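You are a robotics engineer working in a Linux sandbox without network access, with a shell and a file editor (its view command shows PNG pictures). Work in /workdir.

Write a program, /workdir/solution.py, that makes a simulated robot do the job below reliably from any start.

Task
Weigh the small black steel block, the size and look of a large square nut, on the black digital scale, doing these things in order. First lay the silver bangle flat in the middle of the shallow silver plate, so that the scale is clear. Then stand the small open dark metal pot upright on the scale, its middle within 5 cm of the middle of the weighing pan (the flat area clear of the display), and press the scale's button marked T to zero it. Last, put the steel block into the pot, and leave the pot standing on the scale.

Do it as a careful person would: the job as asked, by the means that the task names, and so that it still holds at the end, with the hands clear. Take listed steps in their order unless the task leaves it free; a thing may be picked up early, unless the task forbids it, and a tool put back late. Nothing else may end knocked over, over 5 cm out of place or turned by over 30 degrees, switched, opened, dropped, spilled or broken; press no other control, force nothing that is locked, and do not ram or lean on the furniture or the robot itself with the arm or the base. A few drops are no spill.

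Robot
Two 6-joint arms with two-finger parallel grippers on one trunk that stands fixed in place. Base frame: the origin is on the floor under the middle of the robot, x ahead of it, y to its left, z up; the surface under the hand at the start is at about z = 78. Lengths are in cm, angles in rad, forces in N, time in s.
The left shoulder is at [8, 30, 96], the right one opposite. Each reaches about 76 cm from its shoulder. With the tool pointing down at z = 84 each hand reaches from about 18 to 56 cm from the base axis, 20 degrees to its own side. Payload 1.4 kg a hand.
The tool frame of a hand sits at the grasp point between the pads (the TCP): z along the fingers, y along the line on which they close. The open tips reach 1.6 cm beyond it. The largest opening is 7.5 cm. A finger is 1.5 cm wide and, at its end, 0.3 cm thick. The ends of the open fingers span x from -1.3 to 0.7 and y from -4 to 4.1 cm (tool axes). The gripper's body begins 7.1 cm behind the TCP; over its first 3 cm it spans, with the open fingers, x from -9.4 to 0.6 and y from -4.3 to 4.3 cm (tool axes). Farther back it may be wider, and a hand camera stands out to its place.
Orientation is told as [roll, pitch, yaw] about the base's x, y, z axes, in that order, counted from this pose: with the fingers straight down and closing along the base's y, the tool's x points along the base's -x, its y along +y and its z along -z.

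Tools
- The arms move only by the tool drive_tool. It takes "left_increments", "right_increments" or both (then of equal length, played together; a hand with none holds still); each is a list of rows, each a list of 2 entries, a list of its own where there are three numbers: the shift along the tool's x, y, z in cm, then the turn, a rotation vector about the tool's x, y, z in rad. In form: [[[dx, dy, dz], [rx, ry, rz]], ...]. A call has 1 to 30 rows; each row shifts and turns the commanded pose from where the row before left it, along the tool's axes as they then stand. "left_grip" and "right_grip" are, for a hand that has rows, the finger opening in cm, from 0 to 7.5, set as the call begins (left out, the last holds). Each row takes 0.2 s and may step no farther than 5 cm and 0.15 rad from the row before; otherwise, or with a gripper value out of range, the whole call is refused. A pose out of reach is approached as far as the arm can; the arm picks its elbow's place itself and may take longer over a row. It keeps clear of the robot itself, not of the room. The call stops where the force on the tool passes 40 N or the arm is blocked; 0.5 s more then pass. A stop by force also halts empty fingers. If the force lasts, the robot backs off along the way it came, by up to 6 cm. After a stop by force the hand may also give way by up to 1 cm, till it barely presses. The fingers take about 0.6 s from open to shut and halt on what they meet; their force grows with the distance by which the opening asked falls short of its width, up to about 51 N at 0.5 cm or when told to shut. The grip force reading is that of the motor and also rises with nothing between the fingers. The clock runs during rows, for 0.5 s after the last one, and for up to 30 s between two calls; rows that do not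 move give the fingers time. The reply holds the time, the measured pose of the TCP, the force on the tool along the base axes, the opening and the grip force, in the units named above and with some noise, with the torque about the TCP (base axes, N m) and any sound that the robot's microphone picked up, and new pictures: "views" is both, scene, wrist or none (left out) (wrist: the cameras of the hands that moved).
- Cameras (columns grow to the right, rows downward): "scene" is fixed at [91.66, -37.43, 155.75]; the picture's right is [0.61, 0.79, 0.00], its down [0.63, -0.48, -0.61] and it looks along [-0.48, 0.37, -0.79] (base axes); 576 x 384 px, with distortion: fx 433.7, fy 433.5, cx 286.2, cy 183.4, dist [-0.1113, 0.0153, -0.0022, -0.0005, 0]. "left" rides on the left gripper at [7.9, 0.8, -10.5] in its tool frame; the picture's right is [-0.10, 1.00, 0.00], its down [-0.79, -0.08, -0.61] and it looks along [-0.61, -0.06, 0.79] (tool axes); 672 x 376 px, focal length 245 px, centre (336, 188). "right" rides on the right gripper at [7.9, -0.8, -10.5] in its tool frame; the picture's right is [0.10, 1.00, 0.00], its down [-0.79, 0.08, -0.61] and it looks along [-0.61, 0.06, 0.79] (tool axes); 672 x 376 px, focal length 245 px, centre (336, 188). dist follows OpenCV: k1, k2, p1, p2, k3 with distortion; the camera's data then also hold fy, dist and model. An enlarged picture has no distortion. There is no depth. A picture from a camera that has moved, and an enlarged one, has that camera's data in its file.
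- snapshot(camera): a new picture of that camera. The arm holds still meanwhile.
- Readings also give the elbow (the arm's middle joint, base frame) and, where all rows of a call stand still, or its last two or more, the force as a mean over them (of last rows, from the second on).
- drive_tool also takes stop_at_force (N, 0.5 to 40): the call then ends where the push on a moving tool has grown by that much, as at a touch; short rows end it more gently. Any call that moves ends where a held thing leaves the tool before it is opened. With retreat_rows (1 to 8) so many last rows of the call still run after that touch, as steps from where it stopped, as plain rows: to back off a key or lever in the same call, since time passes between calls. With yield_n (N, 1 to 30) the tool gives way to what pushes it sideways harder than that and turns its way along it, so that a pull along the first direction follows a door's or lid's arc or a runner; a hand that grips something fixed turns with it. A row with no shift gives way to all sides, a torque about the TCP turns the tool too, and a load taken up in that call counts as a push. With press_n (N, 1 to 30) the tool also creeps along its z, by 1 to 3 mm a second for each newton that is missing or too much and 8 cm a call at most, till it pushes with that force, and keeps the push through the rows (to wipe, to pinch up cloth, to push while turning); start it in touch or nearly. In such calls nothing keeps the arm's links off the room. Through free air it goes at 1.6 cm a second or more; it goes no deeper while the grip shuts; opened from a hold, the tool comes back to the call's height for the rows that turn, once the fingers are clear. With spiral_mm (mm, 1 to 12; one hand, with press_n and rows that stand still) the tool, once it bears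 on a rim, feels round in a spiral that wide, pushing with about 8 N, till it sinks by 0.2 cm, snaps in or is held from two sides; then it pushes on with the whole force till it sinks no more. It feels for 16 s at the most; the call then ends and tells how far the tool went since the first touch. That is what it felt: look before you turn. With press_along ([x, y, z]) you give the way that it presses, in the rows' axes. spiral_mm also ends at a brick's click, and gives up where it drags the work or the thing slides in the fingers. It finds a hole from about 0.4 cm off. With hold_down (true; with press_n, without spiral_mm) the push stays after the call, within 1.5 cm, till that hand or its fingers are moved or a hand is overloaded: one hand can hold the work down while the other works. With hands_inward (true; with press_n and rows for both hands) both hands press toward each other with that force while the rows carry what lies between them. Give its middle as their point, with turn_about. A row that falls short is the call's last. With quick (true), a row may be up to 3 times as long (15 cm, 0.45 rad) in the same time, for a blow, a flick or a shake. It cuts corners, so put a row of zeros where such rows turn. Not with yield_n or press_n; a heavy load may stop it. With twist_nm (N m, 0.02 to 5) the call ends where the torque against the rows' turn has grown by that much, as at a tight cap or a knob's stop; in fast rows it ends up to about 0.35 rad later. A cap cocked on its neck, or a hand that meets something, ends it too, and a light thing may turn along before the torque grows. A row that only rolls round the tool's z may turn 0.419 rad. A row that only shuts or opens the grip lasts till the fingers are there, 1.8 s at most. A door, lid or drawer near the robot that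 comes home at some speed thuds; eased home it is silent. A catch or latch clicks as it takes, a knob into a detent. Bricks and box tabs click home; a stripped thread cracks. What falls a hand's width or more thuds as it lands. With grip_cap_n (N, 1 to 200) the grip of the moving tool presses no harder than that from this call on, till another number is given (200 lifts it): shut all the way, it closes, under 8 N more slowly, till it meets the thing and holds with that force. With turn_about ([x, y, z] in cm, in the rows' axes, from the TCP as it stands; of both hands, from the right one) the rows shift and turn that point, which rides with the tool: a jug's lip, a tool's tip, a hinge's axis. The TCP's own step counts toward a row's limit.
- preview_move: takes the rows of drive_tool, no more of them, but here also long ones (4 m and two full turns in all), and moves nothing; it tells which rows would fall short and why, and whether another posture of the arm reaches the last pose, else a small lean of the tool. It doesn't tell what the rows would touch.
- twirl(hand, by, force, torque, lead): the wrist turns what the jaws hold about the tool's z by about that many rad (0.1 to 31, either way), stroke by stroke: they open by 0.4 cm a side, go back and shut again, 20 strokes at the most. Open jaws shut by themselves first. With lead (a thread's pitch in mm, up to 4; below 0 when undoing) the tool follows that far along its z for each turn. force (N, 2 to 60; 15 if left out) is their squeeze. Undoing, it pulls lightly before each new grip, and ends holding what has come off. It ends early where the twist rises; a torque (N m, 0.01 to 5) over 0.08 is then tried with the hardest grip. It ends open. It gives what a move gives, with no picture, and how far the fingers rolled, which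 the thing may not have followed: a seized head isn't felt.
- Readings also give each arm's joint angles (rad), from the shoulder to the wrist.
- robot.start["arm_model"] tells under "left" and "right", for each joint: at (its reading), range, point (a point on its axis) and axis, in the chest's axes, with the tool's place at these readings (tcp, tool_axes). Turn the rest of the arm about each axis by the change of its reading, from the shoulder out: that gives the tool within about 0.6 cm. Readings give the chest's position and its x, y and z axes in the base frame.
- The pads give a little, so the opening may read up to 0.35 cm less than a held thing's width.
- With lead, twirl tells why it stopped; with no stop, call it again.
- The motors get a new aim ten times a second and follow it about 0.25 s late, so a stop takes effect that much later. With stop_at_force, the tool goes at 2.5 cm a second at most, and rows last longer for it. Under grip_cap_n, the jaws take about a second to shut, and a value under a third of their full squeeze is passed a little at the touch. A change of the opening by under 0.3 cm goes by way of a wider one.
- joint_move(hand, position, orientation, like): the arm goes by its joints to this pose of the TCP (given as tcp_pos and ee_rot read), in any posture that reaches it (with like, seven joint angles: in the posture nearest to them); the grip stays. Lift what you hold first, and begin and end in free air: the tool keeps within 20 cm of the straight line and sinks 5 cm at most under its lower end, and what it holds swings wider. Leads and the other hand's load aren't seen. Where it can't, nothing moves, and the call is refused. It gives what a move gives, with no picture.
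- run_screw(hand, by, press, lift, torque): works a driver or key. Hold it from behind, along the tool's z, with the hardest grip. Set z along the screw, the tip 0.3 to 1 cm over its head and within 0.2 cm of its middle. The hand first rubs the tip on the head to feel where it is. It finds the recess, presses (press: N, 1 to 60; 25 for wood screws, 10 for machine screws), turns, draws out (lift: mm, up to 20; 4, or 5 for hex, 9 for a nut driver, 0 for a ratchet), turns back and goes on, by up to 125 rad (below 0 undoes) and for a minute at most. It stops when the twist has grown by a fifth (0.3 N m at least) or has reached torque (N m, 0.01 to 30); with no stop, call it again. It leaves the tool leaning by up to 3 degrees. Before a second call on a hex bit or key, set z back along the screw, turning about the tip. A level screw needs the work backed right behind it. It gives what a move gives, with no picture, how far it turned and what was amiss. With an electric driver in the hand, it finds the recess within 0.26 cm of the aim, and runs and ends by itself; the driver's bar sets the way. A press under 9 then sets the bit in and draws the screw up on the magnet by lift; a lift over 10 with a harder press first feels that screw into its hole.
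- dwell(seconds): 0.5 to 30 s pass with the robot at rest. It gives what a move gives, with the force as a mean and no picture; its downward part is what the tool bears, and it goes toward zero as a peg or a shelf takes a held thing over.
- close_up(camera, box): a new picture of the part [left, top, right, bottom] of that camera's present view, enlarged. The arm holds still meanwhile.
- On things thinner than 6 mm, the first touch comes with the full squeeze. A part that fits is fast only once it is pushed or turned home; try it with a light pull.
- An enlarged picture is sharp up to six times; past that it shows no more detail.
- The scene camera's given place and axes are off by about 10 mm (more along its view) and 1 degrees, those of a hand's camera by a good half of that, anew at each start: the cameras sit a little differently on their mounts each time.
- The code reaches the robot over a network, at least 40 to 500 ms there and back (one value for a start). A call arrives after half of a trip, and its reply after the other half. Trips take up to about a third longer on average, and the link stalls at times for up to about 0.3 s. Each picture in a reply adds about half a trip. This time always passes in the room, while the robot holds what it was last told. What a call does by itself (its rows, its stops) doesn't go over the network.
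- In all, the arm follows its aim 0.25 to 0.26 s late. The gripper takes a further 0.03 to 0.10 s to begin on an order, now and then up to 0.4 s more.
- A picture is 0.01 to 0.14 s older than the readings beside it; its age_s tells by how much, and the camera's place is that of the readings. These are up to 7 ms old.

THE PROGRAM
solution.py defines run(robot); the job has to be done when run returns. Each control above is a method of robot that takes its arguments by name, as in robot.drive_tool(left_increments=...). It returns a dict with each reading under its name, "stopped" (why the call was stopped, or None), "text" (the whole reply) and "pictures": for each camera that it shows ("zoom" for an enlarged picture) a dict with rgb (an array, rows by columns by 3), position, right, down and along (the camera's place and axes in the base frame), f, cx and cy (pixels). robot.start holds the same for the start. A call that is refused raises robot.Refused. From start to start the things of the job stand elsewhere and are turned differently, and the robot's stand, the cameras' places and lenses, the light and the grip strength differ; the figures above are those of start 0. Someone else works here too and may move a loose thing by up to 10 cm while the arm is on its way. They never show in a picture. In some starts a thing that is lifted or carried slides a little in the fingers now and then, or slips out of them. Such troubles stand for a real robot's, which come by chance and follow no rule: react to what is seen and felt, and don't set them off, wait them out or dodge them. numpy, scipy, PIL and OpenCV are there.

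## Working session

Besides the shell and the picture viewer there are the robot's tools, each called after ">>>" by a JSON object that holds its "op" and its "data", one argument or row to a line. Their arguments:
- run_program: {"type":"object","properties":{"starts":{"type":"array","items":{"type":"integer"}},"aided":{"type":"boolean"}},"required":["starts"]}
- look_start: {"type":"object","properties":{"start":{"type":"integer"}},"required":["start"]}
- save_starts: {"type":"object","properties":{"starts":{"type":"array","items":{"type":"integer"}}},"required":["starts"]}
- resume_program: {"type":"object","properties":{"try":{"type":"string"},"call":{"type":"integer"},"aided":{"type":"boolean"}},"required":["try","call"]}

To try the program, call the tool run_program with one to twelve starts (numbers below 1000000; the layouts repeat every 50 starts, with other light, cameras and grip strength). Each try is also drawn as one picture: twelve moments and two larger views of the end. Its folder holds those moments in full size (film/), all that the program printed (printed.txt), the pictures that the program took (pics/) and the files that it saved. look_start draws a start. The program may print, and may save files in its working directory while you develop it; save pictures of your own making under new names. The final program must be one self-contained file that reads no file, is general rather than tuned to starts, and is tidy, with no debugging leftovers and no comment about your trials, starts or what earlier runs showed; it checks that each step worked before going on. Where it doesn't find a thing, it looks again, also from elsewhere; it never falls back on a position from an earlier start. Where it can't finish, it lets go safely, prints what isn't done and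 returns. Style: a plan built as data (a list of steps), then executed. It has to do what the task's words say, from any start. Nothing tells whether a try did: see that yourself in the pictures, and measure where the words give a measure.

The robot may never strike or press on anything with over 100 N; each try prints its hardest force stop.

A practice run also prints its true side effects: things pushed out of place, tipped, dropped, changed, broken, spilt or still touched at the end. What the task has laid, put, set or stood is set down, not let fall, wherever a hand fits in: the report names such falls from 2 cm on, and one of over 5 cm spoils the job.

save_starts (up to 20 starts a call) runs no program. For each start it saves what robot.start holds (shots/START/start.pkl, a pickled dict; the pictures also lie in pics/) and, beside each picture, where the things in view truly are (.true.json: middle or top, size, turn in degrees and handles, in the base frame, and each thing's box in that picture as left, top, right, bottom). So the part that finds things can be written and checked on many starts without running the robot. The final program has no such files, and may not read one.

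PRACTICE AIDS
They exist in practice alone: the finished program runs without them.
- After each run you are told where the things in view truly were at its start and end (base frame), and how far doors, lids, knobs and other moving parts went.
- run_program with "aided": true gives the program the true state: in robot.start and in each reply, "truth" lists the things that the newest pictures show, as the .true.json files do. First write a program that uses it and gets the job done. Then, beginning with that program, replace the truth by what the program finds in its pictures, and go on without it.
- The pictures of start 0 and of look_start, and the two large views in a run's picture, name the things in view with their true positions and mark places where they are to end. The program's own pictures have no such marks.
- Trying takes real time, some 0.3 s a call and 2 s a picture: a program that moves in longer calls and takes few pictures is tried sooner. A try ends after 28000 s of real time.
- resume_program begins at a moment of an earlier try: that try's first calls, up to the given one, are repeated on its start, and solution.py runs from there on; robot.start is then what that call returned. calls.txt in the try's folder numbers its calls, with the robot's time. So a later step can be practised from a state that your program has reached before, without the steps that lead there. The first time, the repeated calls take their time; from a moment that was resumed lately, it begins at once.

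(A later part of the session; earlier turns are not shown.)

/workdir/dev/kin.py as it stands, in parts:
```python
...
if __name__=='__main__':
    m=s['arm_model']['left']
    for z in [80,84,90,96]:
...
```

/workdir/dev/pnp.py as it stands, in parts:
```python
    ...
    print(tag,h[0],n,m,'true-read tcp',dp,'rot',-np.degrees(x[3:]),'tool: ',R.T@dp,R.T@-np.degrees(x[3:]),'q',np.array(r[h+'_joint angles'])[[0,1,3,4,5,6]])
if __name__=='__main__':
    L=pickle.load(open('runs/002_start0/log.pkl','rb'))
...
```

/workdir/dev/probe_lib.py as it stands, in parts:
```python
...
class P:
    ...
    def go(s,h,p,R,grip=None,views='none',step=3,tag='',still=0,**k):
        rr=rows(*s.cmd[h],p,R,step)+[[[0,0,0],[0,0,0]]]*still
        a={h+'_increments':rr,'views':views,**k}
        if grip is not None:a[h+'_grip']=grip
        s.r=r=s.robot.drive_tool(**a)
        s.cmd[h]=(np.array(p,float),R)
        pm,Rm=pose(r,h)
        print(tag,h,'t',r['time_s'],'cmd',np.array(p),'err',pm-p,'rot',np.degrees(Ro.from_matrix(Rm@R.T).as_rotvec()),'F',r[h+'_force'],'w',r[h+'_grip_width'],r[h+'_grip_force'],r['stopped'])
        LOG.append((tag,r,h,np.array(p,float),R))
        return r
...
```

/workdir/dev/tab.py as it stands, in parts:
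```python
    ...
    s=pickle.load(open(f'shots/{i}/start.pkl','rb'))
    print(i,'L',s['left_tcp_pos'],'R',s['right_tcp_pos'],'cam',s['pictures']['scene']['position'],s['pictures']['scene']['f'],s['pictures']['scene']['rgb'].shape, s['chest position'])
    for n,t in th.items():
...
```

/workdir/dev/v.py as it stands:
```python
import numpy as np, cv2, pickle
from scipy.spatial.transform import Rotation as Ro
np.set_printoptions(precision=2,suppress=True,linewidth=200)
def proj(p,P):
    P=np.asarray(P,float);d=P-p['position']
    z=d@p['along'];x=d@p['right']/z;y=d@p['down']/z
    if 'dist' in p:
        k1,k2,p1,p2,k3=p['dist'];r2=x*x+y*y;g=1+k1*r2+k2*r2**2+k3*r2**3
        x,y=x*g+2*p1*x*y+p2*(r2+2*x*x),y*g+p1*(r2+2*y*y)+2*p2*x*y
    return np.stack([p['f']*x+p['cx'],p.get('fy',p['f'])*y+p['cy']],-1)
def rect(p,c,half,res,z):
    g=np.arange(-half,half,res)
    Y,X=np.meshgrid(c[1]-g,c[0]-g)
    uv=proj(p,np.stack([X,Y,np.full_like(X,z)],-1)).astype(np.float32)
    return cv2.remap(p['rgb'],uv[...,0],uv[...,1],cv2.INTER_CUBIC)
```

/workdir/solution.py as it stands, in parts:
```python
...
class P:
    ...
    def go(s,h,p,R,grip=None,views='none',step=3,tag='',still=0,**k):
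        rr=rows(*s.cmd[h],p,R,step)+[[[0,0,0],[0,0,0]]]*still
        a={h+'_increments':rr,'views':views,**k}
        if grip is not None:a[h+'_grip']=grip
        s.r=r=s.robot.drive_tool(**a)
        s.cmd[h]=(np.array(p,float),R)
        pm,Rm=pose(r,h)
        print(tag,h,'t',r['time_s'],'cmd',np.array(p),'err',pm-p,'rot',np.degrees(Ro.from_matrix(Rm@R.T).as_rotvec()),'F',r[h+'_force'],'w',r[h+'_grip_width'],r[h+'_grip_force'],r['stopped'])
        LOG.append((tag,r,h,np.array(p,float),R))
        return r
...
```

View /workdir/dev/w.png

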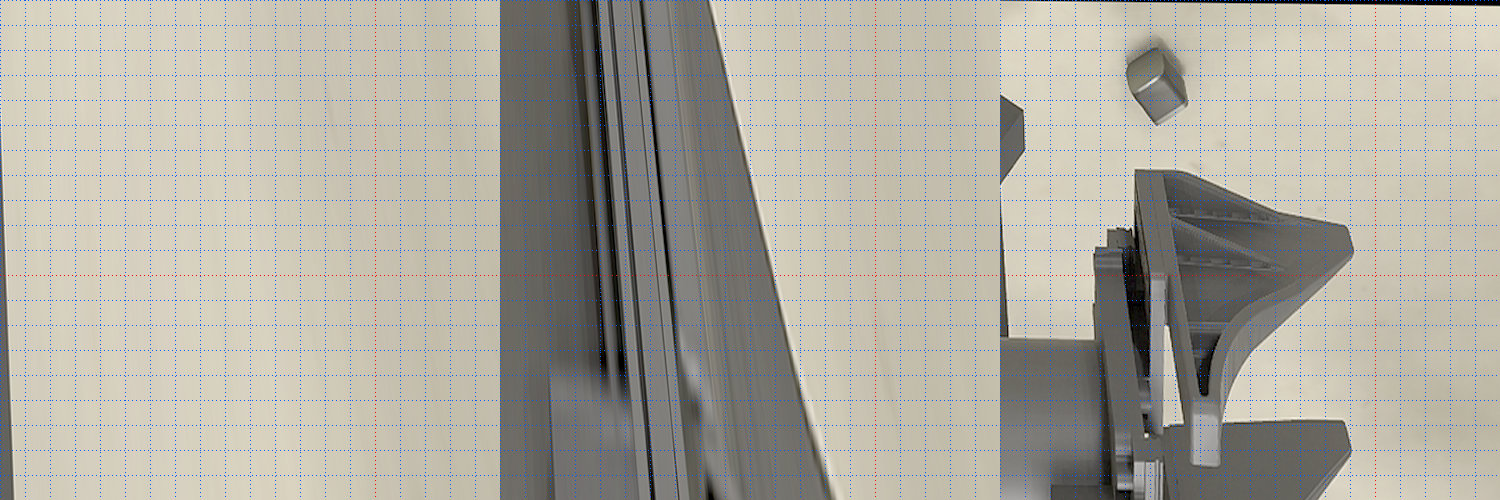

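```bash
cd /workdir; python3 -c "
import sys;sys.path.insert(0,'dev')
from v import *
L=pickle.load(open('runs/003_start0/log.pkl','rb'))
R0=np.diag([-1,1,-1.])
ims=[]
for i,e in enumerate(L):
    if e[0]=='shapezoom' and len(ims)<2:
        r=L[i-1][1];p=e[1]['pictures']['zoom'];R=Ro.from_euler('xyz',r['right_ee_rot']).as_matrix()@R0;t=np.array(r['right_tcp_pos'])
        k=0 if len(ims)!=1 else 1
        g=np.arange(-11,9,.03125);Z,A=np.meshgrid(np.arange(-15,5,.03125),g)
        P=t+Z[...,None]*R[:,2]+A[...,None]*R[:,k]
        uv=proj(p,P).astype(np.float32);o=cv2.remap(p['rgb'],uv[...,0],uv[...,1],cv2.INTER_CUBIC)
        o=(255*(o/255.)**.55).astype(np.uint8)
        for j in range(0,640,32):
            o[j,::4]=(255,0,0) if j==352 else (0,90,255);o[::4,j]=(255,0,0) if j==480 else (0,90,255)
        ims.append(o)
z=[e for e in L if e[0]=='touch'][0][1]['pictures']['zoom']['rgb']
b=np.zeros((376,1280,3),np.uint8);b[:,:z.shape[1]]=z
cv2.imwrite('dev/w.png',np.vstack([np.hstack(ims),b])[...,::-1])
"
```

```text
(no output)
```

View /workdir/dev/w.png

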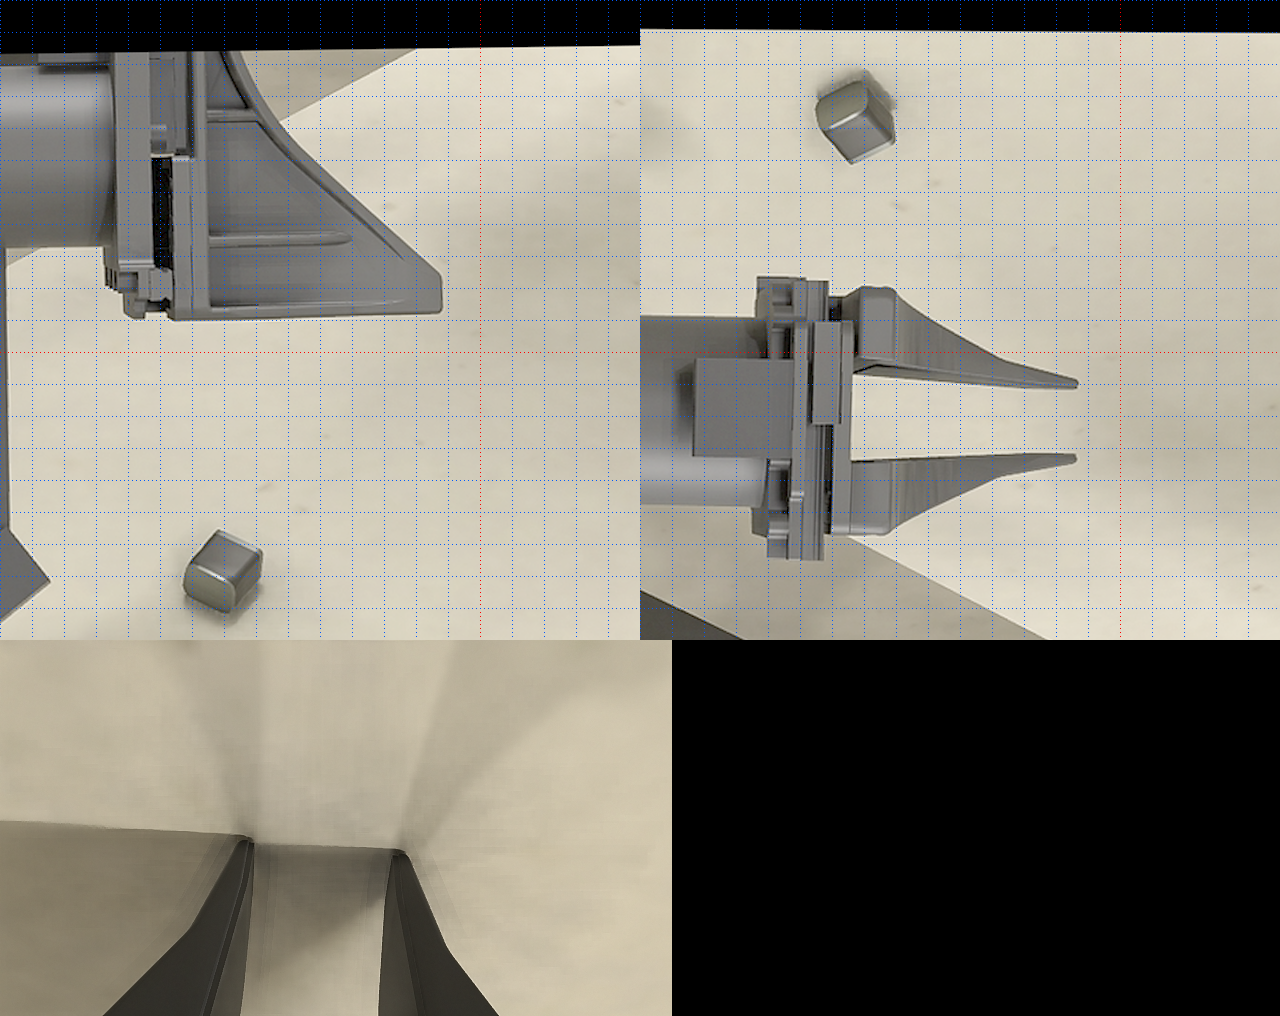

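```bash
cd /workdir; df -h . | tail -1
mkdir -p src; cat > src/a_head.py <<'E'
"""Weigh the steel block: bangle into the plate, pot onto the scale, tare, block into the pot.

The fixed camera finds things roughly and judges the result of each step. The camera on the
working hand then measures them against its own fingertips. Heights are found by touch.
Lengths are in cm, angles in rad.
"""
from dataclasses import dataclass, field, replace
from typing import Callable

import cv2
import numpy as np
from scipy import ndimage
from scipy.spatial.transform import Rotation

# The things. Each has its own frame, with the origin under its middle.
TABLE_Z = 78.0
BENCH = (12.0, 78.0, -58.0, 52.0)            # x and y range in which things are looked for
SCALE_HALF, SCALE_CORNER, SCALE_HEIGHT = np.array([11.0, 8.5]), 2.0, 1.8
PAN_MIDDLE = np.array([1.8, 0.0, SCALE_HEIGHT])
DISPLAY_MIDDLE, DISPLAY_HALF = np.array([-8.6, 0.0, SCALE_HEIGHT]), np.array([1.22, 3.03])
BUTTON_TOP = np.array([-8.6, -5.5, SCALE_HEIGHT + 0.3])
BANGLE_RADIUS, BANGLE_WIRE = 3.03, 0.42
PLATE_RADIUS, PLATE_HEIGHT, WELL_TOP_RADIUS, WELL_RADIUS, WELL_FLOOR = 8.0, 1.6, 5.7, 4.75, 0.5
POT_RADIUS, POT_HEIGHT, POT_WALL = 3.3, 5.5, 0.2
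BLOCK_HALF = np.array([1.15, 0.95, 0.8])

# The robot.
FINGERS_DOWN = np.diag([-1.0, 1.0, -1.0])
WIDE_OPEN, FINGER_TIP = 7.5, 1.6
UPPER_ARM, FOREARM, WRIST_LINK, SHOULDER_OFFSET, FOREARM_CRANK = 26.4, 25.23, 7.41, 2.0, 0.24
WRIST_IN_TOOL = np.array([-4.41, 0.0, -16.62])
CAMERA_IN_TOOL, CAMERA_BULK = np.array([8.5, 0.0, -11.3]), 2.6
# Cuts across a finger: tool z, least and greatest tool x, thickness.
FINGER_CUTS = np.array([[1.6, -0.65, 0.6, 0.25], [-0.8, -2.9, 0.65, 0.75],
                        [-4.1, -6.5, 0.7, 2.2], [-5.6, -9.4, 0.75, 2.3]])
UP = np.array([0.0, 0.0, 1.0])


class Setback(Exception):
    """An attempt went wrong in a way that a new attempt may put right."""


def spin(angle):
    """Rotation about the vertical."""
    return Rotation.from_rotvec(np.multiply.outer(angle, UP)).as_matrix()


def turn(rotvec):
    return Rotation.from_rotvec(rotvec).as_matrix()


def rotvec(matrix):
    return Rotation.from_matrix(matrix).as_rotvec()


def unit(v):
    return v / np.maximum(np.linalg.norm(v, axis=-1, keepdims=True), 1e-9)


def apart(a, b):
    """Horizontal distance."""
    return np.linalg.norm(np.asarray(a)[..., :2] - np.asarray(b)[..., :2], axis=-1)


@dataclass
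class Pose:
    p: np.ndarray
    R: np.ndarray = field(default_factory=lambda: np.eye(3))

    def to_world(self, points):
        return points @ self.R.T + self.p

    def to_local(self, points):
        return (points - self.p) @ self.R

    def shifted(self, by):
        return Pose(self.p + by, self.R)

    def toward(self, other, part):
        return Pose(self.p + part * (other.p - self.p),
                    self.R @ turn(part * rotvec(self.R.T @ other.R)))

    @property
    def yaw(self):
        return np.arctan2(self.R[1, 0], self.R[0, 0])

    @property
    def tilt(self):
        return np.arccos(np.clip(self.R[2, 2], -1.0, 1.0))


E
cat > src/c_arm.py <<'E'
# ---------------------------------------------------------------------------------------------
# Moving
# ---------------------------------------------------------------------------------------------

def hand_turn(heading, tilt, lean=0.0):
    """Tool axes: fingers tilted forward about their closing line, leant sideways, then headed."""
    angles = np.stack(np.broadcast_arrays(-np.asarray(tilt), lean, heading), -1)
    return Rotation.from_euler("yxz", angles).as_matrix() @ FINGERS_DOWN


def hand_points(opening):
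    """Points on the fingers and under the camera, in the tool frame."""
    depths = [1.6, 0.8, 0.0, -0.8, -2.0, -3.0, -4.1, -5.6]
    back, front, thick = (np.interp(depths, FINGER_CUTS[::-1, 0], FINGER_CUTS[::-1, k])
                          for k in (1, 2, 3))
    fingers = [[x, side * (opening / 2 + t), z] for z, b, f, t in zip(depths, back, front, thick)
               for x in (b, (b + f) / 2, f) for side in (-1, 1)]
    camera = CAMERA_IN_TOOL + CAMERA_BULK * unit(np.array(
        [[0, 0, 1], [1, 0, 1], [1, 0, 0], [0.5, 1, 0.5], [0.5, -1, 0.5]], float))
    return np.vstack([fingers, camera])


class Arm:
    """One arm. Its pose is the reading, corrected by what its camera has seen of the level bench."""

    def __init__(self, robot, side):
        self.robot, self.side = robot, side
        self.sign = 1.0 if side == "left" else -1.0
        model = robot.start["arm_model"][side]
        self.limits = np.array(model["range"])
        self.base = np.array(robot.start["chest position"]) + [*model["point"][0][:2], 0.0]
        self.skew = np.eye(3)        # true tool axes in the tool axes as read
        self.rise = 0.0              # true height less the height as read
        self.mount = None            # true place of the camera less its stated one, tool axes
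        self.take(robot.start)
        self.aim = self.read         # the commanded pose, as the robot counts it
        self.opening = WIDE_OPEN

    def take(self, reply):
        angles = reply[self.side + "_ee_rot"]
        self.read = Pose(np.array(reply[self.side + "_tcp_pos"], float),
                         Rotation.from_euler("xyz", angles).as_matrix() @ FINGERS_DOWN)
        self.width = reply[self.side + "_grip_width"]

    @property
    def pose(self):
        return Pose(self.read.p + self.rise * UP, self.read.R @ self.skew)

    def as_read(self, pose):
        return Pose(pose.p - self.rise * UP, pose.R @ self.skew.T)

    def bearing(self, point):
        return np.arctan2(point[1] - self.base[1], point[0] - self.base[0])

    def strain(self, p, R):
        """Cost of tool poses: 0 with room in all joints, 1 near a limit, large out of reach."""
        R = R @ self.skew.T
        wrist = p + R @ WRIST_IN_TOOL - self.base
        outward = unit(wrist * [1, 1, 0])
        pitch = np.arctan2((R[..., 2] * outward).sum(-1), R[..., 2, 2]) % (2 * np.pi)
        out = (wrist * outward).sum(-1) - SHOULDER_OFFSET - WRIST_LINK * np.sin(pitch)
        up = wrist[..., 2] - WRIST_LINK * np.cos(pitch)
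        span = np.hypot(out, up)
        bend = np.arccos(np.clip((span ** 2 - UPPER_ARM ** 2 - FOREARM ** 2)
                                 / (2 * UPPER_ARM * FOREARM), -1, 1))
        shoulder = np.arctan2(out, up) - np.arctan2(FOREARM * np.sin(bend),
                                                    UPPER_ARM + FOREARM * np.cos(bend))
        elbow = bend + FOREARM_CRANK
        unrolled = np.cos(pitch)[..., None] * outward - np.sin(pitch)[..., None] * UP
        roll = np.arctan2((R[..., 1] * unrolled).sum(-1), (R[..., 0] * unrolled).sum(-1))
        room = [(UPPER_ARM + FOREARM - span) / 10.0]
        for joint, angle in ((1, shoulder), (3, elbow), (4, pitch - shoulder - elbow), (6, roll)):
            room.append(np.minimum(angle - self.limits[joint, 0], self.limits[joint, 1] - angle))
        room = np.min(room, axis=0)
        return np.clip(1 - room / 0.25, 0, None) ** 2 * 1.5 + 100 * np.clip(0.04 - room, 0, None)

    def drive(self, aims=(), opening=None, step=3.0, rest=0):
        """Command straight moves through poses (as read). Raises Setback if the arm is stopped."""
        rows, last = [], self.aim
        for aim in aims:
            swing = rotvec(last.R.T @ aim.R)
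            count = int(np.ceil(max(np.linalg.norm(aim.p - last.p) / step,
                                    np.linalg.norm(swing) / 0.12, 1)))
            for k in range(count):
                shift = last.toward(aim, k / count).R.T @ (aim.p - last.p) / count
                rows.append([shift.tolist(), (swing / count).tolist()])
            last = aim
        rows += [[[0.0] * 3, [0.0] * 3]] * rest
        if opening is not None:
            self.opening = float(np.clip(opening, 0.0, WIDE_OPEN))
        for first in range(0, len(rows), 30):
            order = {self.side + "_increments": rows[first:first + 30]}
            if opening is not None and first == 0:
                order[self.side + "_grip"] = self.opening
            reply = self.robot.drive_tool(**order)
            self.take(reply)
            if reply["stopped"]:
                self.aim = self.read
                raise Setback(f"the {self.side} arm was {reply['stopped']}")
            if "out of reach" in reply["text"]:
                last = self.read
                break
        self.aim = last

    def move(self, *poses, opening=None, step=3.0):
        self.drive([self.as_read(pose) for pose in poses], opening, step)

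    def nudge(self, shift, step=1.0):
        self.drive([self.aim.shifted(shift)], step=step)

    def steer(self, goal, within=0.2, step=1.5):
        """Move to a nearby pose and make up for the lag of the soft joints."""
        wanted = self.as_read(goal)
        for attempt in range(4):
            miss = wanted.p - self.read.p
            if attempt and np.linalg.norm(miss[:2]) < within and abs(miss[2]) < 2 * within:
                break
            self.drive([Pose(self.aim.p + miss, wanted.R)], step=step)

    def grip(self, opening):
        self.drive(opening=opening, rest=4)

    def touch_down(self, lowest):
        """Go on down in small steps until the hand bears on something or is at this height."""
        free_lag = self.read.p[2] - self.aim.p[2]
        while self.pose.p[2] > lowest:
            before = self.read.p[2]
            self.nudge(-0.3 * UP)
            lag = self.read.p[2] - self.aim.p[2]
            if before - self.read.p[2] < 0.1 and lag > max(free_lag, 0.3) + 0.35:
                return True
        return False

    def ease(self):
        """Take the push off what the hand bears on, without lifting."""
        self.nudge((self.read.p[2] - self.aim.p[2] - 0.1) * UP)


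def surface_height(things, points, margin=0.0):
    """Height of the bench or of the things on it under points, the things grown by a margin."""
    height = np.full(points.shape[:-1], TABLE_Z)
    for name, pose in things.items():
        if name == "scale":
            inside = (np.abs(pose.to_local(points)[..., :2]) < SCALE_HALF + margin).all(-1)
            top = SCALE_HEIGHT
        else:
            radius, top = {"plate": (PLATE_RADIUS, PLATE_HEIGHT), "pot": (POT_RADIUS, POT_HEIGHT),
                           "bangle": (BANGLE_RADIUS + BANGLE_WIRE, 2 * BANGLE_WIRE),
                           "block": (1.4, 2 * BLOCK_HALF[2])}[name]
            distance = apart(points, pose.p)
            inside = distance < radius + margin
            if name == "plate":
                top = np.interp(distance + margin, [WELL_RADIUS, WELL_TOP_RADIUS], [WELL_FLOOR, top])
        height = np.where(inside, np.maximum(height, pose.p[2] + top), height)
    return height


def crowding(things, p, R, opening):
    """Cost of tool poses by how far the hand would reach into things."""
    points = p[..., None, :] + hand_points(opening) @ np.swapaxes(R, -1, -2)
    return sum(weight * np.clip(surface_height(things, points, margin) - points[..., 2] - 0.15,
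                                0, None).max(-1) for margin, weight in ((0.2, 4.0), (0.8, 0.7)))


def route(things, start, goal, points, clearance):
    """Poses from start to goal on which the points (tool frame) stay clear above all things."""
    count = int(np.ceil(max(apart(start.p, goal.p) / 2.0,
                            np.linalg.norm(rotvec(start.R.T @ goal.R)) / 0.11, 1)))
    poses = [start.toward(goal, k / count) for k in range(count + 1)]
    lifts = []
    for pose in poses:
        placed = pose.to_world(points)
        lifts.append(max((surface_height(things, placed, 2.0) + clearance - placed[:, 2]).max(), 0))
    index = np.arange(count + 1)
    lifts = (np.array(lifts) - 1.5 * np.clip(np.abs(index[:, None] - index) - 1, 0, None)).max(1)
    return [pose.shifted(lift * UP) for pose, lift in zip(poses, lifts)] + [goal]


E
cat > dev/aided_job.py <<'E'
NAMES={'scale':'scale','bangle':'silver bangle','plate':'silver offering plate','pot':'punch pot','block':'steel die block'}
HALF={'scale':.9,'bangle':.42,'plate':.8,'pot':2.75,'block':.8}
def grid(*axes):
    return [g.ravel() for g in np.meshgrid(*axes, indexing='ij')]
class Job:
    def __init__(s,robot):
        s.robot=robot;s.arms=[Arm(robot,h) for h in('left','right')];s.things={};s.see(robot.start)
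    def see(s,r):
        T={t['name']:t for t in r['truth']}
        if 'silver plate' in T and 'silver offering plate' not in T: T['silver offering plate']=dict(centre=np.array(T['silver plate']['top'])+[0,0,.3],yaw=0,tilt=0)
        for n,m in NAMES.items():
            if m in T:
                t=T[m];P=Pose(np.array(t['centre'])-HALF[n]*UP,spin(np.radians(t['yaw']+(90 if n=='scale' else 0))))
                if n in s.things and (apart(P.p,s.things[n].p)>.25 or t['tilt']>3): print('   moved',n,s.things[n].p,'->',P.p,t['tilt'])
                s.things[n]=P
    def look(s,cam,tag):
        s.robot.tag=tag;s.see(s.robot.snapshot(camera=cam))
    def zoom(s,point,half,tag):
        p=s.robot.start['pictures']['scene'];d=point-p['position'];z=d@p['along']
        u=np.array([p['f']*(d@p['right'])/z+p['cx'],p['f']*(d@p['down'])/z+p['cy']]);h=half*p['f']/z*np.array([1.5,1]);u=np.clip(u,h,[576,384]-h)
        s.robot.tag=tag;s.see(s.robot.close_up(camera='scene',box=[int(v) for v in np.r_[u-h,u+h]]))
    def others(s,*n): return {k:v for k,v in s.things.items() if k not in n}
    def travel(s,a,goal,opening=None):
        a.move(*route(s.things,a.pose,goal,hand_points(max(a.opening,opening or 0)),3.5),opening=opening,step=4)
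    def park(s,a): s.travel(a,Pose(np.array([22,34*a.sign,100.]),hand_turn(0.,0.)),7.5)
    def poses(s,a,name,point,tilt,side,opening,ex):
        h,t=grid(np.radians(np.arange(-105,106,7.5)),tilt)
        cost=0.3*h**2
        if name=='block' and side is not None:
            yaw=s.things['block'].yaw
            k,t,l=grid(np.arange(4),tilt,np.radians([-15,-8,0,8,15]));h=(yaw+k*np.pi/2-a.bearing(point)+np.pi)%(2*np.pi)-np.pi
            cost=.2*h**2+.5*(k%2)+(l/.2)**2;R=hand_turn(h+a.bearing(point),t,l)
        else: R=hand_turn(h+a.bearing(point),t)
        if name=='bangle': p=point+UP*0-R@np.array([.45,0,1.6])*[1,1,0]+UP*(1.6*np.cos(t)+.6*np.abs(np.sin(t)))[:,None]+side*BANGLE_RADIUS*R[...,1]
        elif name=='pot': p=point+UP*3.6-R@np.array([0,0,.4])
        elif name=='block': p=point-R@np.array([0,0,1.3])*[1,1,0]+UP*(1.6*np.cos(t)+.6*np.abs(np.sin(t)))[:,None]
        elif name=='button': p=point-R@np.array([0,0,1.6])
        cost=cost+a.strain(p,R)+a.strain(p-6*R[...,2]+UP,R)+crowding(s.others(*ex),p,R,opening)+((t-{'bangle':.15,'pot':.3,'block':.3,'button':.1}[name])/.5)**2
        i=cost.argmin();return cost[i],Pose(p[i],R[i]),t[i],h[i]
    def approach(s,a,name,f,opening):
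        for k in range(3):
            g=f()[1];s.travel(a,g.shifted(-7*g.R[:,2]+UP),opening);s.look(a.side,name+'_high')
            c,g2,t,h=f()
            if apart(g.p,g2.p)<1.5:break
        g=g2;print(name,a.side,'cost %.2f tilt %.0f head %.0f'%(c,np.degrees(t),np.degrees(h)),g.p)
        a.steer(g.shifted(-(3.5 if name=='pot' else 2.5)*g.R[:,2]+.5*UP));s.look(a.side,name+'_low')
        return f()[1]
    def carry(s,name,dest):
        op={'bangle':2.8,'pot':7.5,'block':4.2}[name]
        best=min(((s.poses(a,name,s.things[name].p+(.6*UP if name=='block' else 0),[t],sd,op,[name])[0]+s.poses(a,name,dest(),[t] if name!='block' else np.radians(np.arange(0,46,5)),sd if name!='block' else None,2,[name,'pot'])[0],i,t,sd) for i,a in enumerate(s.arms) for t in np.radians(np.arange(0,48,3)) for sd in((-1,1) if name=='bangle' else (0,))))
        a=s.arms[best[1]];t,sd=best[2:]
        g=s.approach(a,name,lambda:s.poses(a,name,s.things[name].p+(.6*UP if name=='block' else 0),[t],sd,op,[name]),op)
        if name=='bangle':
            a.steer(g.shifted(-1*g.R[:,2]));c=a.touch_down(g.p[2]-1);print(' touch',c,a.pose.p-g.p,a.read.p-a.aim.p);a.ease()
        else: a.steer(g);print(' at',a.pose.p-g.p)
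        a.grip(0);print(' width',a.width,a.pose.p-g.p)
        a.steer(a.pose.shifted(2.5*UP),.5);s.look(a.side,name+'_held');print(' width',a.width,'in hand',a.pose.to_local(s.things[name].p))
        tl=[t] if name!='block' else np.radians(np.arange(0,46,5))
        f=lambda:s.poses(a,name,dest(),tl,sd if name!='block' else None,2,[name,'pot'])
        c,g,t2,h=f();print(' place cost %.2f tilt %.0f head %.0f'%(c,np.degrees(t2),np.degrees(h)),g.p)
        load=a.pose.to_local(s.things[name].p+np.array([[0,0,0],[1,0,0],[-1,0,0],[0,1,0],[0,-1,0]])*(1.2 if name=='block' else 3.4))
        hv=g.shifted(UP*(6.5 if name=='block' else 3)-(3*unit(g.R[:,2]*[1,1,0]+1e-3*-g.R[:,0]) if name!='pot' else 0))
        a.move(*route(s.others(name),a.pose,hv,np.vstack([hand_points(2),load]),1.5),step=2.1)
        s.look(a.side,name+'_over');print(' width',a.width,'in hand',a.pose.to_local(s.things[name].p))
        c,g,t2,h=f()
        if name=='block':
            g=g.shifted(-.5*unit(-g.R[:,0]*[1,1,0])*(.38-t2)/.2)
            a.steer(g.shifted(5.5*UP));s.look(a.side,'block_over2');a.steer(g.shifted(2.5*UP))
        else:
            g=g.shifted((dest()-g.to_world(a.pose.to_local(s.things[name].p)))*[1,1,0])
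            a.steer(g.shifted(2.5*UP));a.steer(g.shifted(1*UP))
        c=a.touch_down(g.p[2]-1.5);print(' touch',c,a.pose.p-g.p,a.read.p-a.aim.p);a.ease()
        s.look(a.side,name+'_down');print('  ',name,s.things[name].p,'dest',dest())
        a.grip({'bangle':1.9,'pot':7.5,'block':a.width+.7}[name])
        a.move(a.pose.shifted(UP*6-(2*unit(a.pose.R[:,2]*[1,1,0]) if name=='pot' else 0)) ,step=1.5)
        s.look(a.side,name+'_left');print('  ',name,s.things[name].p,'dest',dest())
        s.park(a);s.look('scene',name+'_done');s.zoom(dest(),13,name+'_donez')
    def press(s):
        f=lambda a:s.poses(a,'button',s.things['scale'].to_world(BUTTON_TOP),np.radians(np.arange(0,40,5)),0,0,[])
        a=min(s.arms,key=lambda a:f(a)[0]);g=s.approach(a,'button',lambda:f(a),0)
        a.steer(g.shifted(1*UP));c=a.touch_down(g.p[2]-1.5);print(' touch',c,a.pose.p-g.p,a.read.p-a.aim.p)
        s.look(a.side,'button_down')
        a.move(a.pose.shifted(UP*7));s.look(a.side,'button_left');s.park(a);s.zoom(s.things['scale'].to_world(DISPLAY_MIDDLE),10,'button_donez')
def run(robot):
    robot=Spy(robot);np.set_printoptions(precision=2,suppress=True)
    try:
        j=Job(robot)
        for a in j.arms: j.park(a);j.look(a.side,'park')
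        j.look('scene','survey')
        for f in (lambda:j.carry('bangle',lambda:j.things['plate'].p+WELL_FLOOR*UP),lambda:j.carry('pot',lambda:j.things['scale'].to_world(PAN_MIDDLE)),j.press,lambda:j.carry('block',lambda:j.things['pot'].p+1.3*UP)):
            for k in range(3):
                try: f();break
                except Setback as e:
                    print('SETBACK',e)
                    for a in j.arms:
                        if a.pose.p[2]<97: j.look(a.side,'slip');a.move(a.pose.shifted(5*UP));j.park(a)
                    j.look('scene','slip')
    finally: robot.save()
E
cat > dev/spy.py <<'E'
import pickle
class Spy:
    def __init__(s,robot):
        s.r=robot;s.start=robot.start;s.Refused=robot.Refused;s.log=[];s.tag='start';s.last=robot.start;s.note('start',{},robot.start)
    def note(s,name,k,r):
        e={a:b for a,b in r.items() if a not in('pictures',)}
        e['pictures']={c:{**p,'rgb':cv2.imencode('.png',p['rgb'])[1]} for c,p in (r.get('pictures') or {}).items()}
        if 'time_s' in r and 'left_tcp_pos' in r: s.last=r
        s.log.append(dict(call=name,args=k,tag=s.tag,reply=e,state={a:b for a,b in s.last.items() if a.startswith(('left_','right_','time'))}))
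        if r.get('stopped'): print('  [stop %d]'%(len(s.log)-1),r['stopped'])
        for l in r['text'].split('\n'):
            if 'out of reach' in l or 'sound' in l or 'heard' in l: print('  [%d]'%(len(s.log)-1),l)
    def __getattr__(s,name):
        def f(**k):
            r=getattr(s.r,name)(**k);s.note(name,k,r);return r
        return f
    def save(s): pickle.dump(s.log,open('log.pkl','wb'))
E
cat src/a_head.py src/c_arm.py dev/spy.py dev/aided_job.py > solution.py; python3 -c "import solution"
```

```text
/dev/vda        252G  1.5G   80G   2% /
```

>>> {"op": "run_program", "data": {
  "starts": [0],
  "aided": true
}}

```text
start 0: the program ran to its end; ended at 142 s after 135 calls; force stops 0; side effects: none; picture: runs/004_start0/film.png
truly, at the start (base frame, cm): silver bangle middle [48.8, -6.6, 80.1], turned -90.0 degrees; silver plate top [64.3, 19.6, 78.5], turned -101.0 degrees; punch pot middle [59.2, -29.6, 80.7], turned -70.0 degrees; scale pan top [48.8, -6.6, 79.8], turned -90.0 degrees; scale tare button middle [38.4, -12.1, 79.9], slid to -0.0 (shut 0.0, open 0.2); steel die block middle [41.1, 20.7, 78.8], turned 106.0 degrees; scale middle [47.0, -6.6, 78.9], turned -90.0 degrees; middle left upper drawer middle [42.7, -12.5, 63.7], slid to 0.0 (shut 0.0, open 34.0); silver offering plate middle [64.3, 19.6, 78.8], turned -101.0 degrees; far left upper drawer middle [42.7, 44.5, 63.7], slid to 0.0 (shut 0.0, open 34.0)
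truly, at the end (base frame, cm): silver bangle middle [64.5, 19.7, 78.8], turned -80.0 degrees; silver plate top [64.3, 19.6, 78.5], turned -101.0 degrees; punch pot middle [48.7, -6.3, 82.5], turned -42.0 degrees; scale pan top [48.8, -6.6, 79.8], turned -90.0 degrees; scale tare button middle [38.4, -12.1, 79.9], slid to -0.0 (shut 0.0, open 0.2); steel die block middle [49.2, -6.9, 81.0], turned 143.0 degrees; scale middle [47.0, -6.6, 78.9], turned -90.0 degrees; far left upper drawer middle [42.7, 44.5, 63.7], slid to 0.0 (shut 0.0, open 34.0)
truly, parts that move: scale tare button slides from 0 (shut) to 2 (open) mm: -0 at the start, -0 to 2 on the way, -0 at the end; middle left upper drawer slides from 0 (shut) to 340 (open) mm: 0 at the start, 0 to 0 on the way, 0 at the end; far left upper drawer slides from 0 (shut) to 340 (open) mm: 0 at the start, 0 to 0 on the way, 0 at the end; middle left lower drawer slides from 0 (shut) to 340 (open) mm: 0 at the start, 0 to 0 on the way, 0 at the end; far left lower drawer slides from 0 (shut) to 340 (open) mm: 0 at the start, 0 to 0 on the way, 0 at the end
bangle left cost 0.41 tilt 27 head 0 [46.58 -8.69 81.38]
 touch True [-0.2   0.13  0.1 ] [ 0.04 -0.09  1.11]
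 width 0.54 [-0.24  0.25  0.2 ]
   moved bangle [48.8  -6.6  79.68] -> [48.   -6.9  81.48] 1
 width 0.54 in hand [0.4  2.23 1.95]
 place cost 0.75 tilt 27 head -22 [62.39 17.22 80.2 ]
   moved bangle [48.   -6.9  81.48] -> [61.5  20.8  82.18] 1
 width 0.54 in hand [0.3  2.63 1.42]
 touch True [ 0.29 -0.08 -0.29] [0.33 0.02 1.32]
   moved bangle [61.5  20.8  82.18] -> [64.5  19.7  78.48] 1
   bangle [64.5  19.7  78.48] dest [64.3 19.6 78.5]
   bangle [64.5  19.7  78.38] dest [64.3 19.6 78.5]
pot right cost 0.00 tilt 18 head 0 [ 59.08 -29.6   81.93]
 at [0.12 0.1  0.28]
 width 6.49 [0.29 0.05 0.33]
   moved pot [ 59.2  -29.6   77.95] -> [ 60.4  -29.6   83.15] 1
 width 6.49 in hand [ 0.4  -0.01  3.26]
 place cost 0.00 tilt 18 head 0 [48.69 -6.66 83.78]
   moved pot [ 60.4  -29.6   83.15] -> [48.   -6.7  81.05] 3
 width 6.49 in hand [1.19 0.37 4.2 ]
 touch True [0.28 0.13 0.31] [-0.02  0.12  0.71]
   moved pot [48.   -6.7  81.05] -> [49.   -6.4  79.85] 1
   pot [49.   -6.4  79.85] dest [48.8 -6.6 79.8]
   pot [49.   -6.4  79.75] dest [48.8 -6.6 79.8]
button right cost 0.00 tilt 5 head 0 [ 38.28 -12.17  81.69]
  [93] heard: click
 touch True [ 0.21  0.22 -0.28] [0.3  0.04 0.95]
block left cost 0.21 tilt 18 head -59 [40.99 21.09 80.31]
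 at [-0.02 -0.13  0.06]
 width 1.83 [ 0.08 -0.06  0.01]
 width 1.83 in hand [ 0.52 -0.21  2.32]
 place cost 0.07 tilt 25 head 0 [48.58 -6.04 82.75]
   moved block [41.  20.7 80.5] -> [46.3 -4.7 86.9] 7
 width 1.83 in hand [ 0.67 -0.46  2.51]
   moved block [46.3 -4.7 86.9] -> [48.7 -6.8 85.7] 8
 touch True [ 0.53 -0.22  0.16] [ 0.55 -0.32  1.65]
   moved pot [49.   -6.4  79.75] -> [48.7  -6.3  79.75] 0
   moved block [48.7 -6.8 85.7] -> [49.1 -6.7 80.4] 8
   block [49.1 -6.7 80.4] dest [48.7  -6.3  81.05]
   block [49.2 -6.9 80.2] dest [48.7  -6.3  81.05]
```

```bash
cd /workdir; cat > dev/lg.py <<'E'
import pickle,sys,glob,cv2,numpy as np
def load(run):
    d=glob.glob(f'/workdir/runs/{int(run):03d}_*')[0] if str(run).isdigit() else run
    return pickle.load(open(d+'/log.pkl','rb'))
def pic(e):
    c,p=list(e['reply']['pictures'].items())[0]
    return {**p,'rgb':cv2.imdecode(p['rgb'],1)}
def montage(ims,path,cols=3,w=560):
    h=int(w*0.6);rows=(len(ims)+cols-1)//cols;W=np.zeros((rows*h,cols*w,3),np.uint8)
    for j,(im,t) in enumerate(ims):
        s=min(w/im.shape[1],h/im.shape[0]);im=cv2.resize(im,None,fx=s,fy=s,interpolation=cv2.INTER_AREA if s<1 else cv2.INTER_CUBIC)[:h,:w].copy()
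        cv2.putText(im,t,(4,14),0,.5,(255,0,0),1);W[j//cols*h:j//cols*h+im.shape[0],j%cols*w:j%cols*w+im.shape[1]]=im
    cv2.imwrite(path,W[...,::-1])
if __name__=='__main__':
    L=load(sys.argv[2]);np.set_printoptions(precision=2,suppress=True)
    if sys.argv[1]=='calls':
        for i in range(int(sys.argv[3]),min(len(L),int(sys.argv[4]))):
            e=L[i];r=e['reply'];hs=[h for h in('left','right') if h+'_increments' in e['args']]
            if hs:
                h=hs[0];rows=e['args'][h+'_increments']
                print(i,h[0],r['time_s'],len(rows),'sum',np.sum([x[0] for x in rows],0),'p',r[h+'_tcp_pos'],'F',r[h+'_force'],'w',r[h+'_grip_width'],r[h+'_grip_force'],r['stopped'] or '',r.get('heard',''))
            else: print(i,e['call'],e['args'],e['tag'])
    else:
        sel=sys.argv[3:]
        montage([(pic(e),f"{i} {e['tag']}") for i,e in enumerate(L) if e['reply']['pictures'] and i and (not sel or e['tag'] in sel or str(i) in sel)],'/workdir/dev/w.png')
E
python3 dev/lg.py calls 4 50 76; python3 dev/lg.py pics 4 bangle_high bangle_low bangle_held bangle_over bangle_left bangle_donez pot_low pot_over pot_donez button_low button_left button_donez block_over2 block_down block_donez
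```

```text
50 r 56.5 3 sum [ 0.13 -0.01  4.03] p [58.95, -29.52, 82.65] F [-11.4, -1.0, -0.4] w 7.5 0.1  
51 r 57.2 1 sum [ 0.1  -0.08  0.72] p [59.2, -29.5, 82.21] F [-3.9, -0.4, 0.0] w 7.5 0.0  
52 r 58.8 4 sum [0. 0. 0.] p [59.37, -29.55, 82.26] F [-1.5, -0.4, 1.7] w 6.49 51.0  
53 r 59.8 2 sum [-0.78  0.   -2.38] p [58.53, -29.51, 82.7] F [-1.2, 0.7, -2.8] w 6.49 50.9  
54 r 60.7 2 sum [-1.45 -0.04 -1.69] p [59.88, -29.47, 85.9] F [-10.8, 0.5, -1.6] w 6.49 51.2  
55 r 61.5 1 sum [ 0.84 -0.08  0.92] p [58.66, -29.5, 82.99] F [9.0, -0.8, -2.5] w 6.49 50.6  
56 r 62.5 2 sum [-1.23 -0.05 -1.46] p [59.83, -29.6, 86.39] F [-4.7, -0.7, -1.3] w 6.49 50.9  
57 snapshot {'camera': 'right'} pot_held
58 r 66.2 15 sum [ 5.65 24.62 -1.74] p [48.18, -7.04, 85.42] F [1.7, 1.4, -2.5] w 6.49 51.4  
59 snapshot {'camera': 'right'} pot_over
60 r 67.1 1 sum [-0.83 -0.28 -0.64] p [48.93, -6.81, 86.93] F [-4.2, -3.2, -2.5] w 6.49 50.9  
61 r 67.9 1 sum [ 0.37 -0.13  0.56] p [49.02, -6.77, 86.74] F [2.5, 1.5, 0.0] w 6.49 51.3  
62 r 68.7 1 sum [ 0.4  -0.12  0.35] p [48.79, -7.06, 86.02] F [-1.5, 0.7, -1.5] w 6.49 51.3  
63 r 69.4 1 sum [0.32 0.03 1.2 ] p [48.82, -7.0, 85.19] F [2.5, 1.3, 0.4] w 6.49 51.0  
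64 r 70.2 1 sum [ 0.12 -0.01  0.39] p [48.9, -7.06, 84.81] F [-1.7, -0.4, 0.4] w 6.49 50.8  
65 r 71.0 1 sum [0.09 0.   0.29] p [48.85, -7.08, 84.6] F [4.2, 1.7, 0.2] w 6.49 50.8  
66 r 71.8 1 sum [0.09 0.   0.29] p [48.85, -7.02, 84.21] F [-5.0, -2.6, -0.2] w 6.49 51.2  
67 r 72.5 1 sum [0.09 0.   0.29] p [49.01, -6.94, 84.16] F [0.8, 1.2, 1.2] w 6.49 50.8  
68 r 73.3 1 sum [0.09 0.   0.29] p [49.09, -6.93, 84.11] F [1.4, 0.5, 1.5] w 6.49 51.3  
69 r 74.1 1 sum [0.09 0.   0.29] p [49.11, -6.88, 84.09] F [0.5, 0.1, 3.7] w 6.49 50.7  
70 r 74.8 1 sum [-0.19  0.   -0.58] p [49.14, -6.92, 84.12] F [1.3, 0.5, 1.3] w 6.49 50.5  
71 snapshot {'camera': 'right'} pot_down
72 r 76.5 4 sum [0. 0. 0.] p [49.14, -6.91, 84.12] F [-0.8, -0.3, 0.8] w 7.51 0.0  
73 r 78.1 5 sum [-0.05  0.07 -6.43] p [47.32, -7.94, 89.1] F [3.7, 1.7, -1.8] w 7.51 0.0  
74 snapshot {'camera': 'right'} pot_left
75 r 83.0 21 sum [ 28.98 -18.29 -15.06] p [22.23, -33.93, 99.98] F [2.2, 1.0, 0.3] w 7.51 0.0  Traceback (most recent call last):
  File "/workdir/dev/lg.py", line 25, in <module>
    montage([(pic(e),f"{i} {e['tag']}") for i,e in enumerate(L) if e['reply']['pictures'] and i and (not sel or e['tag'] in sel or str(i) in sel)],'/workdir/dev/w.png')
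    ~~~~~~~^^^^^^^^^^^^^^^^^^^^^^^^^^^^^^^^^^^^^^^^^^^^^^^^^^^^^^^^^^^^^^^^^^^^^^^^^^^^^^^^^^^^^^^^^^^^^^^^^^^^^^^^^^^^^^^^^^^^^^^^^^^^^^^^^^^^^^^^^^^^^^^^^^^^^^^^^^^^^
  File "/workdir/dev/lg.py", line 11, in montage
    s=min(w/im.shape[1],h/im.shape[0]);im=cv2.resize(im,None,fx=s,fy=s,interpolation=cv2.INTER_AREA if s<1 else cv2.INTER_CUBIC)[:h,:w].copy()
            ^^^^^^^^
AttributeError: 'dict' object has no attribute 'shape'
```

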